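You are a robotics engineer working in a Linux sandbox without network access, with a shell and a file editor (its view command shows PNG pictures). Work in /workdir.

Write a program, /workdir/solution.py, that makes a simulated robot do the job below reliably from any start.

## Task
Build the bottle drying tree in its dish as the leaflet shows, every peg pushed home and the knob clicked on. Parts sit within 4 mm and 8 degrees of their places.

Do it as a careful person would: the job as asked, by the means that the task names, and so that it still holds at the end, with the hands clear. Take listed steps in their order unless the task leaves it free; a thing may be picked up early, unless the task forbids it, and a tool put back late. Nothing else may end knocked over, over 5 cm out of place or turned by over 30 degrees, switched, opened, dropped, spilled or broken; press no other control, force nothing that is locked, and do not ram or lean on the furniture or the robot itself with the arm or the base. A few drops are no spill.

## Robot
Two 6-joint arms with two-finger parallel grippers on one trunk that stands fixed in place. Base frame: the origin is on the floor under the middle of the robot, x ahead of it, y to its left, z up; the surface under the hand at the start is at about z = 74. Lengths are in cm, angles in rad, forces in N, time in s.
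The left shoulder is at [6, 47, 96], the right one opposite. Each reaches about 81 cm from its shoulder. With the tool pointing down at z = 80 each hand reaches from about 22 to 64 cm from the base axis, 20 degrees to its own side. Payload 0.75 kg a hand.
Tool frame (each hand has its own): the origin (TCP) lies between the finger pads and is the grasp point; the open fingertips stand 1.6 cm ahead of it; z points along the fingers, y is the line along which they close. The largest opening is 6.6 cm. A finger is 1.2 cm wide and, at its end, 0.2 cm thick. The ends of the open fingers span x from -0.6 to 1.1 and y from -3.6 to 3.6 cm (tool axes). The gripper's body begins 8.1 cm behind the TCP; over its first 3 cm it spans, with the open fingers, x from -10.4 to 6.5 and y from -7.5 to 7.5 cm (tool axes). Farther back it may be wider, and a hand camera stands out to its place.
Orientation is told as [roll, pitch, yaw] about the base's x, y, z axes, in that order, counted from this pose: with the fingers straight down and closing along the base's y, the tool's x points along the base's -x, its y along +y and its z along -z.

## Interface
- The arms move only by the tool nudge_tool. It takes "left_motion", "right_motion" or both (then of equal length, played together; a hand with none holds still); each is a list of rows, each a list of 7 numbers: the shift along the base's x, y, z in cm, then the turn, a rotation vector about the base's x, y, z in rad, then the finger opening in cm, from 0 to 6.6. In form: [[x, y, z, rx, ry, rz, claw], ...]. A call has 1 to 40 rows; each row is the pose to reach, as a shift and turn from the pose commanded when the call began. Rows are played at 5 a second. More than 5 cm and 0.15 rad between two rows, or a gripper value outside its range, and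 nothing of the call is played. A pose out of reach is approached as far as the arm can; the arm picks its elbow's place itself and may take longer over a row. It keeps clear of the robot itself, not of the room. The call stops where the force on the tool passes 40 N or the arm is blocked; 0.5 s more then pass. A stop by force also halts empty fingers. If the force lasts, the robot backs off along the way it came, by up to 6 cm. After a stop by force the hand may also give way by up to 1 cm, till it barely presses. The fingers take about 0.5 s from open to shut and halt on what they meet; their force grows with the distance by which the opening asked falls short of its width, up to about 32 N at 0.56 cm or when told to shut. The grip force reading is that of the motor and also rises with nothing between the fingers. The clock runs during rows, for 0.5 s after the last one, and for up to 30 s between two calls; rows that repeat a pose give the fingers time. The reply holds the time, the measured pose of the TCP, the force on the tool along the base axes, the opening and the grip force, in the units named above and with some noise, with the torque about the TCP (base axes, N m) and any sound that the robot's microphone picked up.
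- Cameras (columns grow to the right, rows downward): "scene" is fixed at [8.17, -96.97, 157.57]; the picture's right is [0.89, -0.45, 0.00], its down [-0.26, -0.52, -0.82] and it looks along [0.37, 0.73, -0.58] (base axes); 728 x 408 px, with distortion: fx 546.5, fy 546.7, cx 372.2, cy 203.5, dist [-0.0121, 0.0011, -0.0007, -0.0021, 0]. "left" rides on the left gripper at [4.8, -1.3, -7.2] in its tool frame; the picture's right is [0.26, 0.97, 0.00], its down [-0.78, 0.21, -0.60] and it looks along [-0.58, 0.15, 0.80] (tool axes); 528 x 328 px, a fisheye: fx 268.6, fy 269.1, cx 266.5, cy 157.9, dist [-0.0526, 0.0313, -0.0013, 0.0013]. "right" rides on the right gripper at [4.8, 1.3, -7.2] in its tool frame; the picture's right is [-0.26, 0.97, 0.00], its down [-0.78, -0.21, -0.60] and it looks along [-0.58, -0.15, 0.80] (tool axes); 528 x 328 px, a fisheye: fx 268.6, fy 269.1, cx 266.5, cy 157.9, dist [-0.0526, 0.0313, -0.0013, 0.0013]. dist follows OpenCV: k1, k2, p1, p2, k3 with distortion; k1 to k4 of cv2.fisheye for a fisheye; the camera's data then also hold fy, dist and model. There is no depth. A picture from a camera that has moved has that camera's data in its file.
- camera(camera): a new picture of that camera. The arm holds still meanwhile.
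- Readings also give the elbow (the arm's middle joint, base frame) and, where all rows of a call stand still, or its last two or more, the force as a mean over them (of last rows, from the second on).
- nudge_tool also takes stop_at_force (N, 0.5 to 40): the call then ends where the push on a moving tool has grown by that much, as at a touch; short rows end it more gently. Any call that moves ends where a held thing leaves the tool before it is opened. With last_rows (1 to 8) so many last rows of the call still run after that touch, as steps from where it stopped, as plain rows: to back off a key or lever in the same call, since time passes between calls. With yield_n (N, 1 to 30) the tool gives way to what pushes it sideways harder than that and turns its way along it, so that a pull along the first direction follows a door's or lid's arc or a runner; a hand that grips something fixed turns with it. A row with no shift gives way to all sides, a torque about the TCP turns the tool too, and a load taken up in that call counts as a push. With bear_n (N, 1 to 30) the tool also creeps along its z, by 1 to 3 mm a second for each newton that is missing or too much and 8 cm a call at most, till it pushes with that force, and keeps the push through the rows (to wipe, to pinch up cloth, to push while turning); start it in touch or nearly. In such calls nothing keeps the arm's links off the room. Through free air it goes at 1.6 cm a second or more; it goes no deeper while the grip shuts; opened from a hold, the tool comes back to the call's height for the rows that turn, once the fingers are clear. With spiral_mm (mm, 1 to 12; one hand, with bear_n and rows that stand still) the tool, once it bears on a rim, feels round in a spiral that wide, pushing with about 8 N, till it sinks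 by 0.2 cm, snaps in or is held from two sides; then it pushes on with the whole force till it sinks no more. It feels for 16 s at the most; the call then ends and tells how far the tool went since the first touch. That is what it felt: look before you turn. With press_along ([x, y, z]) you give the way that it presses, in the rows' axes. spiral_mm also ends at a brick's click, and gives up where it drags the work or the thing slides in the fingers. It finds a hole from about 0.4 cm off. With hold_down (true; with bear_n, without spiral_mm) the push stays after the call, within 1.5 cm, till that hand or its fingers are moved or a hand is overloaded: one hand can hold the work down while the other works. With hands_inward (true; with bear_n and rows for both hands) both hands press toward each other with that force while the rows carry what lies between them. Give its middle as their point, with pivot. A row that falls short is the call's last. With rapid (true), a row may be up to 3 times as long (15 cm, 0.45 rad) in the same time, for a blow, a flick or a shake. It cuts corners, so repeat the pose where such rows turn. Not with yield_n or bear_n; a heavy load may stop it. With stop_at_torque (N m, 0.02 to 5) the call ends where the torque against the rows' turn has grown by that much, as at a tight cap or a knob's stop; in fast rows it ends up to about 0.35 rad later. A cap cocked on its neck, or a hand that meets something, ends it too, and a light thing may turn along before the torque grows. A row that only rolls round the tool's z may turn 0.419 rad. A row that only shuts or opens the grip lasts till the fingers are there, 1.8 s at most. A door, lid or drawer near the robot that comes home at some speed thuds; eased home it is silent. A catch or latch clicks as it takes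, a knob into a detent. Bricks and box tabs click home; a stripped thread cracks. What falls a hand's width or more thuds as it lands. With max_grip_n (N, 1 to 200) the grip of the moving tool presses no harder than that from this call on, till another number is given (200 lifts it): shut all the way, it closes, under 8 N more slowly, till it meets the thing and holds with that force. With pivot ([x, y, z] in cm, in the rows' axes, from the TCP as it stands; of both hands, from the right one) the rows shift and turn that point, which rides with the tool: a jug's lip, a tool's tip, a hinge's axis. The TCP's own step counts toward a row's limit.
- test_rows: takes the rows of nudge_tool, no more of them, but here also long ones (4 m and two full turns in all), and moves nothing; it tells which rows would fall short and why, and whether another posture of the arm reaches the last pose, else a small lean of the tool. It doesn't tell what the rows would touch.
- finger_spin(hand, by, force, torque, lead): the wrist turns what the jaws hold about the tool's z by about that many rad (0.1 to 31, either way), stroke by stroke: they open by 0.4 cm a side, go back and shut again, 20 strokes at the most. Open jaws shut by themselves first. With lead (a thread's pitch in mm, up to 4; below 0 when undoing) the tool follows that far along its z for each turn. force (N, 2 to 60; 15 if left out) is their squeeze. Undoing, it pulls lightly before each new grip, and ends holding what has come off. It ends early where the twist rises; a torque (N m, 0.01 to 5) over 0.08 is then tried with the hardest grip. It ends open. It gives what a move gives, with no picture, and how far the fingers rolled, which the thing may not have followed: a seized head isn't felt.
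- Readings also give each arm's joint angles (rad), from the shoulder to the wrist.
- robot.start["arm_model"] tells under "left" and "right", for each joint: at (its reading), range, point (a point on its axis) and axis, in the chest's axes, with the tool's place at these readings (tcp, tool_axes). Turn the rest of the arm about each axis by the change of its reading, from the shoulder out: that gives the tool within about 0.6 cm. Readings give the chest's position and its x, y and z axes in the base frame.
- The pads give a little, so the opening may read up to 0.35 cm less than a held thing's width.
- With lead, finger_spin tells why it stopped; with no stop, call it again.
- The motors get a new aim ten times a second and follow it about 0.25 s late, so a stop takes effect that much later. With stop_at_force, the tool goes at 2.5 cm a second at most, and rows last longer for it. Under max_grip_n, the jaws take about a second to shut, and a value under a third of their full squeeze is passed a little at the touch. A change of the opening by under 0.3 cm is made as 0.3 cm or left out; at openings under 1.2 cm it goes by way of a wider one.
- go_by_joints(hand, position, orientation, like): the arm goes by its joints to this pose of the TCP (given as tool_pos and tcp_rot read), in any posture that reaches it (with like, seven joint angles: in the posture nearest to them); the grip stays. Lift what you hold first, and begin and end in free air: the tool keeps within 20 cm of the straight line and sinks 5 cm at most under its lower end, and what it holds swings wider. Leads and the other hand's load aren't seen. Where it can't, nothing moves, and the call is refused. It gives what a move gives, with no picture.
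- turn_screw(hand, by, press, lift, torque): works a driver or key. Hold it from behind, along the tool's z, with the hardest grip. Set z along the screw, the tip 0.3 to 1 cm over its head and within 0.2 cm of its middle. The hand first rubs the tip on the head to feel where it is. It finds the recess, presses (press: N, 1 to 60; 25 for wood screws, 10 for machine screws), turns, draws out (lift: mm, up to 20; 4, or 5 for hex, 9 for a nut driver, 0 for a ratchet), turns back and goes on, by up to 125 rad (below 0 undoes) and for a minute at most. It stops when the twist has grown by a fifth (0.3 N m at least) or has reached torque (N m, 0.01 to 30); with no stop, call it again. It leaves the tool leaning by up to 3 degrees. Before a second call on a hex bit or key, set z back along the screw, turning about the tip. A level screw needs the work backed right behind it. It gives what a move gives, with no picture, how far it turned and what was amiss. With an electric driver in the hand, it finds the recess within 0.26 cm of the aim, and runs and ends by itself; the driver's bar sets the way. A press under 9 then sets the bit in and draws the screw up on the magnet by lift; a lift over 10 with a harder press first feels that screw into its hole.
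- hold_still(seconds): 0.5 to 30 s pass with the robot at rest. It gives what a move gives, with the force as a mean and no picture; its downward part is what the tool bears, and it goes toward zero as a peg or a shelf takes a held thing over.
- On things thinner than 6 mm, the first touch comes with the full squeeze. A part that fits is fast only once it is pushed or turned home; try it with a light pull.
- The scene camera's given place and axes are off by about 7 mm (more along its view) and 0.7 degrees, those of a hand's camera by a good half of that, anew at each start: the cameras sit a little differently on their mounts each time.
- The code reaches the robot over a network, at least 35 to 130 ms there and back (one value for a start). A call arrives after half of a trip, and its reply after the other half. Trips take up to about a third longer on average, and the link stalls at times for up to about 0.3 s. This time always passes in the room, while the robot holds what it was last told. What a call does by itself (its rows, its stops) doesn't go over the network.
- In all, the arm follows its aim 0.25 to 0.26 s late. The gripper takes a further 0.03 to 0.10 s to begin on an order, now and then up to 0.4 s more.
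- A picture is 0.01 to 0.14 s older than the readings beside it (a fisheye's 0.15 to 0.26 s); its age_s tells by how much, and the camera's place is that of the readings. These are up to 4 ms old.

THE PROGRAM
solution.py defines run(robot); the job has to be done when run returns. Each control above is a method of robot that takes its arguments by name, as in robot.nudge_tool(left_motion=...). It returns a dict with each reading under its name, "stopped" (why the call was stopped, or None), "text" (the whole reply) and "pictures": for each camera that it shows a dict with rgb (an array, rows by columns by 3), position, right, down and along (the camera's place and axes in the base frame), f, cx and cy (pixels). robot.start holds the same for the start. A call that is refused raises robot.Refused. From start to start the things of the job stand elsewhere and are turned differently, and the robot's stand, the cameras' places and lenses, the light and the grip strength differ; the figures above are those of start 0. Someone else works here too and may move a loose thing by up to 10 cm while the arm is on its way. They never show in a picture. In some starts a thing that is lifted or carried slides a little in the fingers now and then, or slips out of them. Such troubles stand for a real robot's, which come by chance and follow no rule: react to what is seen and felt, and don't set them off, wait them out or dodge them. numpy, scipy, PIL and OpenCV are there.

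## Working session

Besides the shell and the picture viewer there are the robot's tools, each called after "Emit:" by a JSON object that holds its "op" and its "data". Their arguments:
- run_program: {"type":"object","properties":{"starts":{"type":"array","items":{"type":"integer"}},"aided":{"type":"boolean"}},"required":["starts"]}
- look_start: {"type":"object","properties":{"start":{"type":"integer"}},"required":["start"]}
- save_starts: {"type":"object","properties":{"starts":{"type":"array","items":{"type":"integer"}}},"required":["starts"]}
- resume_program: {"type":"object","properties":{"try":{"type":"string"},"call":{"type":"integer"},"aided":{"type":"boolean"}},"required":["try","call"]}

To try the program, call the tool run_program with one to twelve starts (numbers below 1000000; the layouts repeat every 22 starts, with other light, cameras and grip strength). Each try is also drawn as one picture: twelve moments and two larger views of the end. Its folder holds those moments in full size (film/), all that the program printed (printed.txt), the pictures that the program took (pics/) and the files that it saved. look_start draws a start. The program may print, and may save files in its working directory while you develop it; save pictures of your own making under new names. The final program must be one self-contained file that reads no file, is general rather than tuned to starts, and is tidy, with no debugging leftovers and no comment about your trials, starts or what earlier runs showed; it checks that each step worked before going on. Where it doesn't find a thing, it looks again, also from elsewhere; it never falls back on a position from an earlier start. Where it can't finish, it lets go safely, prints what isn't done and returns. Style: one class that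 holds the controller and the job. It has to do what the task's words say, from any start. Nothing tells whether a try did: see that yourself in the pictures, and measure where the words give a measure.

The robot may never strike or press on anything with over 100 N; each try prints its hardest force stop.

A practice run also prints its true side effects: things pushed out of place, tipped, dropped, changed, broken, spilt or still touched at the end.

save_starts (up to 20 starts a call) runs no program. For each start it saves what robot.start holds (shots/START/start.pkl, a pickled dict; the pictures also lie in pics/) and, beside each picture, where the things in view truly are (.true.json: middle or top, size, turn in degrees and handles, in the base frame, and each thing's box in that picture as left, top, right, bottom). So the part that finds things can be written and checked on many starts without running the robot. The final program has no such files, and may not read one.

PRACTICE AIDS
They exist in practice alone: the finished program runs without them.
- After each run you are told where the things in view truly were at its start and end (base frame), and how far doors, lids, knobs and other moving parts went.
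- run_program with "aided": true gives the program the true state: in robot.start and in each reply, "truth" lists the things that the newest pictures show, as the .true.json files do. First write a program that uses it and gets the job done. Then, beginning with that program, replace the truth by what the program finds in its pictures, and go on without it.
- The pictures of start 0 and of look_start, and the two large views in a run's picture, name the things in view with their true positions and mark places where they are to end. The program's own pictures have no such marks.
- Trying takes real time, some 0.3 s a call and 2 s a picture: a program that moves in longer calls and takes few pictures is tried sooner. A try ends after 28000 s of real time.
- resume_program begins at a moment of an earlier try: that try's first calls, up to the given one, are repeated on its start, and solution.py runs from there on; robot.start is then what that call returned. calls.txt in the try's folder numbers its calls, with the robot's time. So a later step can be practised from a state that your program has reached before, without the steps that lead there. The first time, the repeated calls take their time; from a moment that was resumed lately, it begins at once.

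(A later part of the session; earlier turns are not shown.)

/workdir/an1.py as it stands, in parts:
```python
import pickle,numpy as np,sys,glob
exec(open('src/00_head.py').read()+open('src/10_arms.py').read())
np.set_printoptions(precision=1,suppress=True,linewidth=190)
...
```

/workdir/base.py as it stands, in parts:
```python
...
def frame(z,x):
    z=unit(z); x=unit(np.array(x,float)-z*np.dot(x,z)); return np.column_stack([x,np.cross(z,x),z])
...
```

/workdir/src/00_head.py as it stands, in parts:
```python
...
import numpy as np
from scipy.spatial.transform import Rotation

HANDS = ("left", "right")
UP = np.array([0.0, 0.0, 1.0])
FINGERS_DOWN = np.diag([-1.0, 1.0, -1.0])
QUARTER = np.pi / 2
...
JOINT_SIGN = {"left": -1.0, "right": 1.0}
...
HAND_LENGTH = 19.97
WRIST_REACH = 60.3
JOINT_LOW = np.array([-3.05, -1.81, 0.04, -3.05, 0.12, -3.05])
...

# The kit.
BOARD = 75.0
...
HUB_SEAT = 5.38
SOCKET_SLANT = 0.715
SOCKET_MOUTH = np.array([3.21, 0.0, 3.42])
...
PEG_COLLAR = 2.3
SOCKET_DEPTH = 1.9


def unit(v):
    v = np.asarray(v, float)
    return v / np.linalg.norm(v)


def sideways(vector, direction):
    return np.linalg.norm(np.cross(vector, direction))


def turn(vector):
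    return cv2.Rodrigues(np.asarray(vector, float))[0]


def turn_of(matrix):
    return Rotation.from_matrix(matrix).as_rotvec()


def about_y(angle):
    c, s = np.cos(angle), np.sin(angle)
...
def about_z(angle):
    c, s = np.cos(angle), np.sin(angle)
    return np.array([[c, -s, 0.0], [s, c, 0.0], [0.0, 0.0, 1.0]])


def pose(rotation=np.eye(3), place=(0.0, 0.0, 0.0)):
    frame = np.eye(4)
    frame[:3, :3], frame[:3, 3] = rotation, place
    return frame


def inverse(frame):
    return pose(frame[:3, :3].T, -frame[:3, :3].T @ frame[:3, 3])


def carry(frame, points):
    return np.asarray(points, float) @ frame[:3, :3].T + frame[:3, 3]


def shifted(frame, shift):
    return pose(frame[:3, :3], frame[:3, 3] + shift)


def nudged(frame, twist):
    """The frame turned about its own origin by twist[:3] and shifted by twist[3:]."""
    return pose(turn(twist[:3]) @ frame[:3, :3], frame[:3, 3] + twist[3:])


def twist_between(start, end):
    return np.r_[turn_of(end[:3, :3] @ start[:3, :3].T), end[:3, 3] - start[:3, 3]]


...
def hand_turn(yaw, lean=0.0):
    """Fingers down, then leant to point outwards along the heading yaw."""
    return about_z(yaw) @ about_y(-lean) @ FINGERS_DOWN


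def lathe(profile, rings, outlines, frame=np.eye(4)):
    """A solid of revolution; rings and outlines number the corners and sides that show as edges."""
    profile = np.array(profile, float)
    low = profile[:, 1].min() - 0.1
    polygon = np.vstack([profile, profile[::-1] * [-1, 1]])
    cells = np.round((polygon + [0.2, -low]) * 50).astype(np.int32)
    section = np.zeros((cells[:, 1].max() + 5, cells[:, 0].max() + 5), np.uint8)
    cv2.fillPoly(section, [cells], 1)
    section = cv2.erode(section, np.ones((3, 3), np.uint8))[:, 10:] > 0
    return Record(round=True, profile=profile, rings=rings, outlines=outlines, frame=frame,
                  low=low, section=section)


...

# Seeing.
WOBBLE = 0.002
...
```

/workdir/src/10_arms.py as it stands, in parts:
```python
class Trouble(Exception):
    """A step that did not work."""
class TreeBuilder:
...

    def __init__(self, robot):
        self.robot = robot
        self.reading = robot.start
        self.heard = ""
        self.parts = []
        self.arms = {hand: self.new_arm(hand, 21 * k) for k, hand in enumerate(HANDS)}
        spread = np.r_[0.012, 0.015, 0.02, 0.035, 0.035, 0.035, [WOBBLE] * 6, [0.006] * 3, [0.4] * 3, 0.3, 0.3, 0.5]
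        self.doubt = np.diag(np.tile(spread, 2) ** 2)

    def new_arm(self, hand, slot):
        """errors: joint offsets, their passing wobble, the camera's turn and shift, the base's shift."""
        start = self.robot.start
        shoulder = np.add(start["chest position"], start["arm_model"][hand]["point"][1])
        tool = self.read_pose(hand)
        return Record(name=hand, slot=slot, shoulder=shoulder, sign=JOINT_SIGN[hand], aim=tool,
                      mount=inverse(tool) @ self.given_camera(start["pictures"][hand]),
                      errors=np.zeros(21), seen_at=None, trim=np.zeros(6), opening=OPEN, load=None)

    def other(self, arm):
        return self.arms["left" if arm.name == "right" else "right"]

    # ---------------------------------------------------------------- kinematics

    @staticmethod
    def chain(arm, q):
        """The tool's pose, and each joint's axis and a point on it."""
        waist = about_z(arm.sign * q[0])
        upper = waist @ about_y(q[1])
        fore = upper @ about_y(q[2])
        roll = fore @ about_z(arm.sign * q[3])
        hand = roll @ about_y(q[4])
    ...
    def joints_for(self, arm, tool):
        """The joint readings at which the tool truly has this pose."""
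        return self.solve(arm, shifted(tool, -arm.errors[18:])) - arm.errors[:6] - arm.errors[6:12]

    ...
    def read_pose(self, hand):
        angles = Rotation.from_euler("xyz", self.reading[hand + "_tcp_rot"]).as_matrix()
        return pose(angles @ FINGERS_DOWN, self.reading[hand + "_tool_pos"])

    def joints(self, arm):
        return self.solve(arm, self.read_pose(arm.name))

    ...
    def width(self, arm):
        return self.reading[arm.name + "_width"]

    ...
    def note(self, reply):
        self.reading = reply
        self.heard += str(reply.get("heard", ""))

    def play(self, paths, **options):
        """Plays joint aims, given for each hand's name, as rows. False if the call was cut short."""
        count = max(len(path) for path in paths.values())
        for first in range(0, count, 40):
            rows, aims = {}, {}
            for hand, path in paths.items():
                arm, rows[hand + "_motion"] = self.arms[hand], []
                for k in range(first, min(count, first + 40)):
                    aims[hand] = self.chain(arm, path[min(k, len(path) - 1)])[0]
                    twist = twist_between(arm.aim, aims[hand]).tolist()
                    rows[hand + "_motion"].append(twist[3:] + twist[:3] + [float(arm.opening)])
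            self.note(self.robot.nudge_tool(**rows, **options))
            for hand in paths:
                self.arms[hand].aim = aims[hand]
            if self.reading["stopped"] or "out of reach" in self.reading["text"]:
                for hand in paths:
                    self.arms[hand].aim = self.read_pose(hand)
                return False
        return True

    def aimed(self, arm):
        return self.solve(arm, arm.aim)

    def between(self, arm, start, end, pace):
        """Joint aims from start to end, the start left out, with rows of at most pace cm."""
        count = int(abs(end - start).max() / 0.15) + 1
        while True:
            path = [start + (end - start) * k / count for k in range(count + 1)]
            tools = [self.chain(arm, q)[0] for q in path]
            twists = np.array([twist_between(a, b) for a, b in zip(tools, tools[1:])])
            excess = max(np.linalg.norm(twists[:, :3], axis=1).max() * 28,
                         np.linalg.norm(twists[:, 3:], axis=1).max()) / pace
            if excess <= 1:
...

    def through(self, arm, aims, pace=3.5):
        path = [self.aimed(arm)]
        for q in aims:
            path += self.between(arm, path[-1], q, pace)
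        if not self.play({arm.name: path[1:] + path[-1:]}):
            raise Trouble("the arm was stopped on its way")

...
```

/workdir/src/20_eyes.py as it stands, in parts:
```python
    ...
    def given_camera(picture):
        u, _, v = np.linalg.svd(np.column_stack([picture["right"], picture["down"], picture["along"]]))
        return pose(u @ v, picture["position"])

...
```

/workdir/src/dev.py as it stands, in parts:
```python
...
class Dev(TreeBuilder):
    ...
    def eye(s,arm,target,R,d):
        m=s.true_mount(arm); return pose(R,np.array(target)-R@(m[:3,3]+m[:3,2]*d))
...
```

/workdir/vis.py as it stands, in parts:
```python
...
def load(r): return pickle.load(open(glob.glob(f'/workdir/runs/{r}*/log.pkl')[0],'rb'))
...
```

View /workdir/start0/pics/000_scene.png

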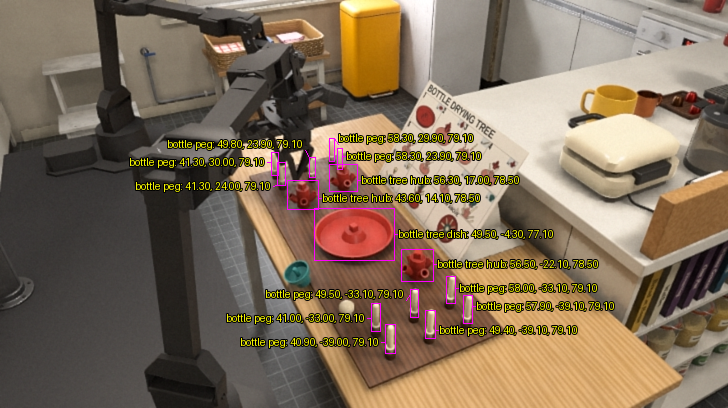

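```bash
cd /workdir && ls runs runs/017* runs/017*/ov | head -80; cat runs/017*/dev.txt | tail -40; cat ov.py vis.py; python3 -c "
import pickle
d=pickle.load(open('shots/0/start.pkl','rb')); print(d.keys()); print(d['pictures']['left'].keys())"; ls shots/0 shots/0/pics; cat shots/0/pics/*scene.true.json | head -50
```

```text
runs:
002_start1
003_start4
004_start4
005_start4
006_start13
007_start13
008_start13
009_start13
010_start13
011_start13
012_start13
013_start13
014_start13
015_start13
016_start13
017_start13
018_start0
018_start1
018_start2
018_start3
018_start4
018_start5

runs/017_start13:
calls.txt
dev.txt
film
film.png
lags.pkl
log.pkl
ov
pics
printed.txt
solution.py
st

runs/017_start13/ov:
[226 372]   hov [-0.27 -0.31  2.86] [ 0.08 -0.21  2.61]
[228 378] (0, -0.15) L [-0.   -0.24  2.17] [-0.15 -0.78  2.11] R [-0.21 -0.32  1.97] [-0.24  0.25  1.99]
[229 381]   hov [ 0.25 -0.13  2.72] [ 0.41 -0.09  2.79]
[230 384]   hov [ 0.25 -0.1   2.82] [ 0.37 -0.04  2.79]
[232 390] (0.3, 0) L [0.4  0.27 2.03] [ 0.32 -0.34  1.82] R [0.09 0.15 1.92] [0.07 0.72 1.96]
[233 393]   hov [-0.11  0.31  2.59] [-0.31  0.1   2.56]
[234 396]   hov [-0.27 -0.02  2.71] [-0.46  0.22  2.89]
[236 402] (-0.3, 0) L [-0.45 -0.16  2.14] [-0.47 -0.89  2.24] R [-0.4  -0.41  1.99] [-0.52  0.34  2.02]
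[237 405]   hov [-0.12  0.09  2.82] [0.06 0.05 2.62]
[238 408]   hov [0.15 0.23 2.7 ] [0.09 0.13 2.58]
[240 414] (0, 0.3) L [-0.21  0.26  2.07] [-0.24 -0.14  2.08] R [-0.09  0.35  2.12] [-0.22  1.07  2.04]
[241 417]   hov [ 0.06 -0.21  2.68] [-0.12 -0.14  2.7 ]
[242 420]   hov [-0.08 -0.11  2.83] [-0.   -0.32  2.75]
[244 426] (0, -0.3) L [-0.07 -0.64  2.13] [-0.03 -1.25  2.2 ] R [-0.15 -0.31  2.01] [-0.4   0.18  1.97]
[245 429]   hov [ 0.41 -0.03  2.62] [0.44 0.06 2.84]
[246 432]   hov [ 0.38 -0.25  2.77] [0.57 0.02 2.56]
[248 438] (0.45, 0) L [0.41 0.05 1.86] [ 0.4  -0.21  1.81] R [ 0.29 -0.07  1.9 ] [0.38 0.28 1.66]
[249 441]   hov [-0.12  0.15  2.6 ] [-0.5  -0.18  2.58]
[250 444]   hov [-0.53 -0.17  2.7 ] [-0.44  0.06  2.82]
[252 450] (-0.45, 0) L [-0.06 -0.37  2.13] [ 0.1  -0.62  1.74] R [0.07 0.37 2.18] [0.18 0.56 1.74]
[253 453]   hov [-0.07  0.56  2.63] [0.02 0.43 2.78]
[254 456]   hov [0.14 0.41 2.59] [0.03 0.36 2.63]
[256 462] (0, 0.45) L [-0.15  0.55  2.08] [0.04 0.33 1.67] R [-0.13  0.54  1.93] [-0.31  1.21  1.82]
[257 465]   hov [ 0.08 -0.44  2.7 ] [-0.02 -0.25  2.65]
[258 468]   hov [-0.1  -0.53  2.78] [-0.1  -0.36  2.71]
[260 474] (0, -0.45) L [-0.09 -0.2   2.02] [ 0.12 -0.71  1.82] R [-0.02 -0.58  2.06] [-0.13 -0.08  1.88]
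[261 477]   hov [-0.14  0.13  2.65] [ 0.08 -0.13  2.54]
[262 480]   hov [0.06 0.06 2.83] [-0.04  0.14  2.88]
[264 486] (0, 0) L [-0.07  0.05  1.93] [ 0.1  -0.32  1.64] R [-0.08 -0.18  1.99] [0.05 0.43 1.58]
[265 488] 3 (array([ 0.05, -0.37,  1.61]), [0.1, 4.3, 2.6]) (array([0.13, 0.41, 1.58]), [1.8, -3.8, 2.1])
[266 491] 6 (array([ 0.01, -0.3 ,  1.48]), [0.2, 6.7, 4.7]) (array([0.15, 0.25, 1.35]), [0.5, -6.6, 3.4])
[267 493] 9 (array([ 0.08, -0.05,  1.27]), [0.0, 6.1, 4.7]) (array([0.1 , 0.05, 1.06]), [-0.2, -5.0, 6.0])
[268 495] 12 (array([0.12, 0.05, 0.73]), [2.5, 5.2, 6.7]) (array([ 0.1 , -0.06,  0.64]), [-1.8, -8.7, 6.8])
[269 498] 15 (array([0.1 , 0.  , 0.23]), [0.9, 8.4, 9.5]) (array([0.09, 0.03, 0.34]), [2.2, -10.3, 9.0])
[270 500] 18 (array([ 0.06, -0.04, -0.1 ]), [1.0, 11.8, 12.0]) (array([ 0.08, -0.02, -0.12]), [2.4, -9.2, 11.6])
[271 502] 21 (array([ 0.11,  0.07, -0.3 ]), [-0.9, 14.6, 12.4]) (array([ 0.03, -0.11, -0.5 ]), [-0.3, -13.3, 11.9])
[272 504] relaxed [ 0.03  0.14 -0.33] [ 0.04 -0.17 -0.47]
[275 505] relaxed rel [ 0.1  -0.1  -0.36] [ 0.1   0.02 -0.08] lag [ -0. -20. -16.  -1.   4.  10.] F [-1.0, 0.5, -1.1] 1.04
[279 510] relaxed rel [-0.1  -0.15 -0.41] [-0.3   0.33 -0.11] lag [ -2. -20.  -9.   9.   3.   0.] F [1.4, -0.3, -1.4] 1.04
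[282 514] checkpoint pushed
import sys,glob,cv2,vis,pickle
r=glob.glob(f'/workdir/runs/{sys.argv[1]}*')[0]; ims=[]; L=None
for n in sys.argv[3:]:
    im=cv2.imread(f'{r}/ov/{int(n):04d}.jpg')
    if im is None:
        L=L or pickle.load(open(r+'/log.pkl','rb')); o=[o for m,c,k,o in L if m==int(n)][0]; im=cv2.resize(list(o['pictures'].values())[0]['rgb'][::-1,::-1,::-1],None,fx=2,fy=2)
    if sys.argv[2]=='c': im=im[220:,300:760]
    im=im.copy(); cv2.putText(im,n,(8,28),0,1,(0,255,255),2); ims.append(im[...,::-1])
vis.mont(ims,4 if sys.argv[2]=='c' else min(len(ims),2 if len(ims)<5 else 3),'v/a.png',1 if sys.argv[2]=='c' else (.8 if len(ims)<5 else .55))
import numpy as np,cv2,pickle,sys,glob
from base import *
def load(r): return pickle.load(open(glob.glob(f'/workdir/runs/{r}*/log.pkl')[0],'rb'))
def pics(L,tag=None): return [(l,l['o']['pictures'][l['cam']]) for l in L if 'cam' in l and (tag is None or l['tag']==tag)]
def mont(ims,n,path,scale=1):
    H=max(i.shape[0] for i in ims);W=max(i.shape[1] for i in ims)
    ims=[np.pad(i,((0,H-i.shape[0]),(0,W-i.shape[1]),(0,0))) for i in ims]
    while len(ims)%n: ims.append(ims[0]*0)
    m=np.vstack([np.hstack(ims[i:i+n]) for i in range(0,len(ims),n)])
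    if scale!=1: m=cv2.resize(m,None,fx=scale,fy=scale,interpolation=cv2.INTER_CUBIC if scale>1 else cv2.INTER_AREA)
    cv2.imwrite(path,m[:,:,::-1])
def ray(P,uv):
    uv=np.array(uv,float).reshape(-1,1,2); K=np.array([[P['f'],0,P['cx']],[0,P['fy'],P['cy']],[0,0,1]])
    x=(cv2.fisheye.undistortPoints(uv,K,np.array(P['dist'])) if P['model']=='fisheye' else cv2.undistortPoints(uv,K,np.array(P['dist']))).reshape(-1,2)
    return np.c_[x,np.ones(len(x))]@np.array([P['right'],P['down'],P['along']])
def onz(P,uv,z):
    r=ray(P,uv); return P['position']+r*((z-P['position'][2])/r[:,2:3])
dict_keys(['stopped', 'text', 't', 'left_tool_pos', 'left_tcp_rot', 'left_wrist_force', 'left_ft_torque', 'left_width', 'left_grasp_force', 'left_joint angles', 'left_elbow', 'right_tool_pos', 'right_tcp_rot', 'right_wrist_force', 'right_ft_torque', 'right_width', 'right_grasp_force', 'right_joint angles', 'right_elbow', 'chest position', 'chest axes', 'pictures', 'arm_model'])
dict_keys(['position', 'right', 'down', 'along', 'f', 'cx', 'cy', 'fy', 'dist', 'model', 'age_s', 'rgb'])
shots/0:
pics
start.pkl

shots/0/pics:
000_left.json
000_left.png
000_left.true.json
000_right.json
000_right.png
000_right.true.json
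000_scene.json
000_scene.png
000_scene.true.json
{"time_s": 0.0, "things": [{"name": "bottle tree dish", "centre": [49.5, -4.3, 77.1], "size": [18.6, 18.6, 4.2], "yaw": -78.0, "tilt": 0, "foot_top_z": [75.0, 79.2], "box": [314, 208, 394, 260]}, {"name": "bottle tree hub", "centre": [56.3, 17.0, 78.5], "size": [7.9, 7.9, 7.0], "yaw": 88.0, "tilt": 0, "foot_top_z": [75.0, 82.0], "box": [329, 164, 357, 191]}, {"name": "bottle peg", "centre": [41.3, 24.0, 79.1], "size": [1.7, 1.7, 8.2], "yaw": -90.0, "tilt": 0, "foot_top_z": [75.0, 83.2], "box": [277, 162, 285, 185]}, {"name": "bottle peg", "centre": [49.8, 23.9, 79.1], "size": [1.7, 1.7, 8.2], "yaw": -90.0, "tilt": 0, "foot_top_z": [75.0, 83.2], "box": [309, 157, 315, 177]}, {"name": "bottle peg", "centre": [58.3, 23.9, 79.1], "size": [1.7, 1.7, 8.2], "yaw": -90.0, "tilt": 0, "foot_top_z": [75.0, 83.2], "box": [337, 148, 342, 169]}, {"name": "bottle peg", "centre": [41.3, 30.0, 79.1], "size": [1.7, 1.7, 8.2], "yaw": -90.0, "tilt": 0, "foot_top_z": [75.0, 83.2], "box": [271, 152, 278, 175]}, {"name": "bottle tree hub", "centre": [56.5, -22.1, 78.5], "size": [7.9, 7.9, 7.0], "yaw": -90.0, "tilt": 0, "foot_top_z": [75.0, 82.0], "box": [401, 249, 433, 281]}, {"name": "bottle peg", "centre": [49.8, 29.9, 79.1], "size": [1.7, 1.7, 8.2], "yaw": -90.0, "tilt": 0, "foot_top_z": [75.0, 83.2]}, {"name": "bottle peg", "centre": [58.3, 29.9, 79.1], "size": [1.7, 1.7, 8.2], "yaw": -90.0, "tilt": 0, "foot_top_z": [75.0, 83.2], "box": [329, 138, 334, 161]}, {"name": "bottle peg", "centre": [41.0, -33.0, 79.1], "size": [1.7, 1.7, 8.2], "yaw": -90.0, "tilt": 0, "foot_top_z": [75.0, 83.2], "box": [371, 303, 380, 331]}, {"name": "bottle peg", "centre": [49.5, -33.1, 79.1], "size": [1.7, 1.7, 8.2], "yaw": -90.0, "tilt": 0, "foot_top_z": [75.0,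 83.2], "box": [410, 289, 418, 317]}, {"name": "bottle tree hub", "centre": [43.6, 14.1, 78.5], "size": [7.9, 7.9, 7.0], "yaw": -105.0, "tilt": 0, "foot_top_z": [75.0, 82.0], "box": [287, 180, 318, 209]}, {"name": "bottle peg", "centre": [58.0, -33.1, 79.1], "size": [1.7, 1.7, 8.2], "yaw": -90.0, "tilt": 0, "foot_top_z": [75.0, 83.2], "box": [446, 276, 455, 303]}, {"name": "bottle peg", "centre": [40.9, -39.0, 79.1], "size": [1.7, 1.7, 8.2], "yaw": -90.0, "tilt": 0, "foot_top_z": [75.0, 83.2], "box": [385, 324, 395, 353]}, {"name": "bottle peg", "centre": [49.4, -39.1, 79.1], "size": [1.7, 1.7, 8.2], "yaw": -90.0, "tilt": 0, "foot_top_z": [75.0, 83.2], "box": [425, 310, 435, 338]}, {"name": "bottle peg", "centre": [57.9, -39.1, 79.1], "size": [1.7, 1.7, 8.2], "yaw": -90.0, "tilt": 0, "foot_top_z": [75.0, 83.2], "box": [463, 295, 472, 323]}]}
```

```bash
cd /workdir && cat > /tmp/ed1.py <<'EOF'
def sub(s, a, b, n=1):
    assert s.count(a) >= 1, a
    return s.replace(a, b) if n == 0 else s.replace(a, b, n)
s = open('old/src1/00_head.py').read()
s = sub(s, 'from scipy.spatial.transform', 'from scipy.spatial.distance import cdist\nfrom scipy.spatial.transform')
a = s.index('WRIST_REACH'); b = s.index('# The kit.')
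s = s[:a] + '''JOINT_LOW = np.array([-3.0, -1.75, 0.5, -2.95, 0.16, -2.95])
JOINT_HIGH = np.array([3.0, 1.17, 3.0, 2.95, 2.12, 2.95])
DEAD_BAND = np.array([0.006, 0.012, 0.010, 0.002, 0.005, 0.006])
DITHER = DEAD_BAND * [1, 1, -1, 1, 1, 1]
SAG = np.array([0.0, 4.2e-4, 2.8e-4, 1e-3, 0.0, 0.0])
STIFFNESS = np.array([7000, 26000, 22000, 3000, 7500, 2000])
NO_PUSH = np.zeros(3)
OPEN = 6.6
PAD = np.array([0.3, 0.0, 0.8])

# The room that things take up, as balls (x, y, z, radius).
FINGER_BALLS = np.array([(0, 0.1, 1.3, 0.35), (0.75, 0.1, 1.3, 0.35), (-0.2, 0.3, 0.3, 0.45), (0.7, 0.3, 0.3, 0.45),
                         (-0.5, 0.7, -1, 0.7), (0.7, 0.7, -1, 0.7), (-0.8, 1.2, -2.4, 0.9), (0.8, 1.2, -2.4, 0.9),
                         (-0.8, 3, -4.3, 1.4), (0.8, 3, -4.3, 1.4), (-1, 1.4, -4.5, 1.3), (1, 1.4, -4.5, 1.3),
                         (0, 2.4, -6.8, 2.5)])
BODY_BALLS = np.array([(0, -4.5, -10.2, 3), (0, 4.5, -10.2, 3), (0, 0, -11.5, 4), (4.7, -1, -9, 2.3), (4.7, 1, -9, 2.3),
                       (-7.8, 0, -10.2, 3), (-4.5, 0, -12, 3.3), (0, 0, -16, 3.8)])
PLATFORM = np.array([18.2, 83.3])
LEAFLET_SLANT = 0.45

''' + s[b:]
s = sub(s, 'SOCKET_SLANT = 0.715', 'CUP_SEAT = 2.22\nSOCKET_SLANT = 0.715')
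s = sub(s, 'SOCKET_DEPTH = 1.9\n', '''SOCKET_DEPTH = 1.9
HOLE_HALF = 0.85
STACK = ("dish", "hub", "hub", "hub", "cup", "knob")

# How each kind is handled: the height at which it is gripped, the opening for that, the width that the grip
# then reads, the way that the hand backs off, the way that the part goes onto its seat, and the pushes for that.
KIT = {
    "dish": Record(count=1),
    "peg": Record(count=12, height=4.1, opening=3.2, width=1.05, retreat=7.0, way=2.0,
                  pushes=(3, 6, 9, 12, 15, 18, 21, 24, 27, 30)),
    "hub": Record(count=3, height=6.65, opening=2.9, width=1.49, retreat=4.5, way=1.6, pushes=(0, 2, 4)),
    "cup": Record(count=1, height=4.1, opening=2.6, width=0.85, retreat=4.5, way=1.6, pushes=(0, 2, 4)),
    "knob": Record(count=1, height=2.3, opening=4.4, width=2.87, retreat=5.0, way=2.6,
                   pushes=(1, 4, 8, 12, 16, 20, 24, 28)),
    "holder": Record(count=12),
}
PLAY = {"hub": [0.006, 0.006, 0.035, 0.05, 0.05, 0.02], "cup": [0.006, 0.006, 0.001, 0.05, 0.05, 0.02],
        "peg": [0.015, 0.015, 0.001, 0.04, 0.04, 0.1], "knob": [0.015, 0.015, 0.001, 0.04, 0.04, 0.1]}
LEANS = (0.0, 0.17, 0.35, 0.5, 0.65, 0.8, 1.0)
FEELERS = ((0, 0), (0, 0), (0.25, 0), (-0.25, 0), (0, 0.25), (0, -0.25))
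''')
s = sub(s, 'def lathe(', '''def raised(frame, height):
    """The frame shifted along its own z."""
    return shifted(frame, frame[:3, 2] * height)


def spun(frame, angle):
    """The frame turned about its own z."""
    return frame @ pose(about_z(angle))


def swung(frame, point, angle):
    """The frame turned about the plumb line through a point."""
    return pose(about_z(angle), point - about_z(angle) @ point) @ frame


def hold_on(kind, lean):
    """The tool's pose in the frame of a part that it grips; a hub is gripped by the flats of its post."""
    rotation = hand_turn(QUARTER / 2 if kind == "hub" else 0.0, lean)
    return pose(rotation, UP * KIT[kind].height - rotation @ PAD)


def lever(arm):
    """The matrix that gives the twist at the end of a lever arm from that at its root."""
    return np.block([[np.eye(3), np.zeros((3, 3))], [np.cross(np.eye(3), arm).T, np.eye(3)]])


def both(rotation):
    """The matrix that turns both halves of a twist."""
    return np.kron(np.eye(2), rotation)


def placed(frame, balls):
    return np.c_[carry(frame, balls[:, :3]), balls[:, 3]]


def gap_between(balls, others):
    return (cdist(balls[:, :3], others[:, :3]) - balls[:, 3:] - others[:, 3]).min(initial=np.inf)


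def ring(count, radius, height, size):
    return [(radius * np.cos(a), radius * np.sin(a), height, size) for a in np.arange(count) * 2 * np.pi / count]


def lathe(''')
a = s.index('# Seeing.')
s = s[:a] + '''BALLS = {
    "dish": np.array(ring(32, 8.6, 1.4, 1.1) + [(0, 0, 1.2, 2.4), (0, 0, 3.3, 1.1)]),
    "hub": np.array(ring(4, 2.8, 2.95, 1.15) + [(0, 0, 1.5, 1.8), (0, 0, 3.8, 1.8), (0, 0, 6.1, 1.1)]),
    "peg": np.array([(0, 0, z, 0.65) for z in np.linspace(0.6, 7.6, 9)] + [(0, 0, 2.45, 0.85)]),
    "holder": np.array([(0, 0, 0.8, 1.25)]),
    "cup": np.array(ring(10, 2.2, 3.0, 0.9) + [(0, 0, 1.4, 1.8), (0, 0, 4.2, 0.65)]),
    "knob": np.array([(0, 0, 0.9, 1.1), (0, 0, 2.2, 1.5)]),
}

# Seeing.
WOBBLE = 0.002
GAZE = unit([-0.25, 0.0, 1.0])
SIGHT_STEPS = np.r_[0.08, 0.16, 0.26, np.arange(0.4, 4, 0.14), np.arange(4, 14, 0.3)]
BOUNDS = {"dish": (1.5, 9.5), "hub": (3.5, 4.2), "peg": (4.1, 4.3), "holder": (0.8, 1.4), "cup": (2.6, 3.4),
          "knob": (1.9, 2.2)}
FOOTPRINT = {"dish": 9.4, "hub": 3.2, "peg": 1.1, "holder": 1.1, "cup": 2.6, "knob": 1.4}
'''
open('src/00_head.py', 'w').write(s)

s = open('old/src1/10_arms.py').read()
a = s.index('    def __init__'); b = s.index('    def other(')
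s = s[:a] + '''    def __init__(self, robot):
        self.robot = robot
        self.reading = robot.start
        self.heard = ""
        self.arms = {hand: self.new_arm(hand, 21 * k) for k, hand in enumerate(HANDS)}
        kinds = [kind for kind, entry in KIT.items() for _ in range(entry.count)]
        self.parts = [self.new_part(kind, 42 + 6 * k) for k, kind in enumerate(kinds)]
        self.dish = self.parts[0]
        self.built = []
        self.turned = 0.0
        self.leaflet_foot = 50.0
        spread = np.r_[0.012, 0.015, 0.02, 0.035, 0.035, 0.035, [WOBBLE] * 6, [0.006] * 3, [0.4] * 3, 0.3, 0.3, 0.5]
        self.doubt = np.diag(np.r_[spread, spread, np.zeros(6 * len(kinds))] ** 2)

    def new_arm(self, hand, slot):
        """errors: joint offsets, their passing wobble, the camera's turn and shift, the base's shift."""
        start = self.robot.start
        shoulder = np.add(start["chest position"], start["arm_model"][hand]["point"][1])
        tool = self.read_pose(hand)
        return Record(name=hand, slot=slot, shoulder=shoulder, sign=JOINT_SIGN[hand], aim=tool,
                      mount=inverse(tool) @ self.given_camera(start["pictures"][hand]), errors=np.zeros(21),
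                      seen_at=None, knows_fingers=False, calibrated=False, trim=np.zeros(6), opening=OPEN, load=None)

    @staticmethod
    def new_part(kind, slot):
        """state: missing, glimpsed (from one place), loose, held or built."""
        return Record(slot=slot, kind=kind, state="missing", frame=np.eye(4), seen_from=None, misses=0,
                      rack=kind == "peg", keyed=kind == "hub", parent=None, seat=None, proud=0.0)

''' + s[b:]
a = s.index('            if self.reading["stopped"] or')
b = s.index('    def aimed(')
s = s[:a] + '''            if self.reading["stopped"] or "out of reach" in self.reading["text"]:
                for hand in paths:
                    self.take_aim(self.arms[hand])
                return False
        return True

    def take_aim(self, arm):
        """Makes the commanded pose known by sending the arm to where it is."""
        q = self.joints(arm)
        arm.aim = self.chain(arm, self.aim_for(arm, q))[0]
        angles = Rotation.from_matrix(arm.aim[:3, :3] @ FINGERS_DOWN).as_euler("xyz")
        try:
            self.note(self.robot.go_by_joints(hand=arm.name, position=arm.aim[:3, 3].tolist(),
                                              orientation=angles.tolist(), like=np.insert(q, 2, 0).tolist()))
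        except self.robot.Refused:
            arm.aim = self.read_pose(arm.name)

''' + s[b:]
a = s.index('    def through(')
s = s[:a] + '''    def perform(self, paths):
        """Plays joint aims and checks that the arms got through with what they hold."""
        complete = self.play(paths)
        for arm in self.arms.values():
            if arm.load and self.width(arm) < KIT[arm.load.part.kind].width / 2:
                self.lose(arm)
                raise Trouble("a part slipped out of the fingers")
        if not complete:
            raise Trouble("an arm was stopped on its way")

    def through(self, aims, pace=3.5):
        """Moves through joint aims, given for each hand's name."""
        paths = {}
        for hand, stations in aims.items():
            path = [self.aimed(self.arms[hand])]
            for q in stations:
                path += self.between(self.arms[hand], path[-1], q, pace)
            paths[hand] = path[1:] + path[-1:]
        self.perform(paths)

    def aim_for(self, arm, q, push=NO_PUSH):
        """The aim that holds the soft joints at q against their weight, with the tool pushing by a force."""
        tool, axes, pivots = self.chain(arm, q)
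        weight = np.cross(axes, (tool[:3, 3] + pivots[3]) / 2 - pivots)[:, 2]
        return q + SAG * weight + arm.trim + np.cross(axes, tool[:3, 3] - pivots) @ push / STIFFNESS

    def leading(self, arm, tools):
        """Aims for closely spaced true poses; each joint's aim leads it by its friction."""
        q, aims = self.joints(arm), []
        stations = [self.joints_for(arm, tool) for tool in tools]
        ways = np.clip((self.aimed(arm) - self.aim_for(arm, q)) / DEAD_BAND, -1, 1)
        for previous, q in zip([q] + stations, stations):
            ways = np.clip(ways + (q - previous) / 0.004, -1, 1)
            aims.append(self.aim_for(arm, q) + DEAD_BAND * ways)
        return aims

    def slide(self, goals, step=1.0):
        """Moves tools along straight lines; goals are pairs of an arm and a true pose."""
        aims = {}
        for arm, goal in goals:
            start = self.tool(arm)
            twist = twist_between(start, goal)
            count = int(max(np.linalg.norm(twist[3:]), 25 * np.linalg.norm(twist[:3])) / step) + 1
            aims[arm.name] = self.leading(arm, [nudged(start, twist * k / count) for k in range(1, count + 1)])
        self.through(aims)

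    def shake(self, moves, first=1.0, last=1.0, swings=4):
        """Makes short moves (arm, true pose, push) with the aims trembling, which frees the joints of friction."""
        sizes = np.repeat(np.linspace(first, last, swings) * (-1) ** np.arange(swings), 2)
        shares = np.minimum(np.arange(1, len(sizes) + 1) / (0.6 * len(sizes)), 1)
        paths = {}
        for arm, goal, push in moves:
            start, end = self.aimed(arm), self.aim_for(arm, self.joints_for(arm, goal), push)
            paths[arm.name] = [start + (end - start) * share + DITHER * size
                               for share, size in zip(shares, sizes)] + [end]
        self.perform(paths)

    def settle(self, goals, tolerance=0.15, tries=3):
        """Brings tools exactly to true poses in free air, learning how far the aims have to be trimmed."""
        for _ in range(tries):
            self.shake([(arm, goal, NO_PUSH) for arm, goal in goals], 1.6, 0.7, 6)
            for arm, goal in goals:
                arm.trim = np.clip(arm.trim + 0.55 * (self.joints_for(arm, goal) - self.joints(arm)), -0.03, 0.03)
            goals = [(arm, goal) for arm, goal in goals
                     if np.linalg.norm(self.tool(arm)[:3, 3] - goal[:3, 3]) > tolerance]
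            if not goals:
                break

    def relax(self, arms):
        """Ends a push without pulling."""
        self.shake([(arm, self.tool(arm), NO_PUSH) for arm in arms], 0, 0, 2)

    def grip(self, arms, opening):
        for arm in arms:
            arm.opening = opening
        self.play({arm.name: [self.aimed(arm)] * 2 for arm in arms})
'''
open('src/10_arms.py', 'w').write(s)
EOF
python3 /tmp/ed1.py && cat src/00_head.py src/10_arms.py src/15_room.py > /tmp/t.py && python3 /tmp/t.py && echo ok; cat t1.py
```

```text
ok
import pickle,json,time,sys
exec(''.join(open(f'src/{f}').read() for f in ('00_head.py','10_arms.py','20_eyes.py')))
from vis import mont
np.set_printoptions(precision=2,suppress=True,linewidth=160)
ims=[]
for s in range(20):
    d=pickle.load(open(f'shots/{s}/start.pkl','rb')); b=TreeBuilder(Record(start=d)); out=[]
    for h in HANDS:
        a=b.arms[h]; v=b.new_view(a,d['pictures'][h],d[h+'_width']); t=time.time(); ok=b.find_fingers(v); out+=[ok,a.errors[15:18]]
        if s in(0,2,9):
            im=v.lens['rgb'].copy(); im[v.clear<.5]=im[v.clear<.5]//2+np.uint8([0,0,100])
            for k,c in dict(dish=(0,255,0),hub=(255,255,0),cup=(255,0,255),knob=(0,255,255),peg=(0,0,255)).items():
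                for p in b.spot(v,k): cv2.circle(im,tuple(b.pixels(v,carry(inverse(b.camera(v)),p+UP*2)).astype(int).tolist()),3,c,-1)
            ims.append(im[::-1,::-1])
    print(s,*out,round(time.time()-t,2))
mont(ims,3,'v/a.png')
```

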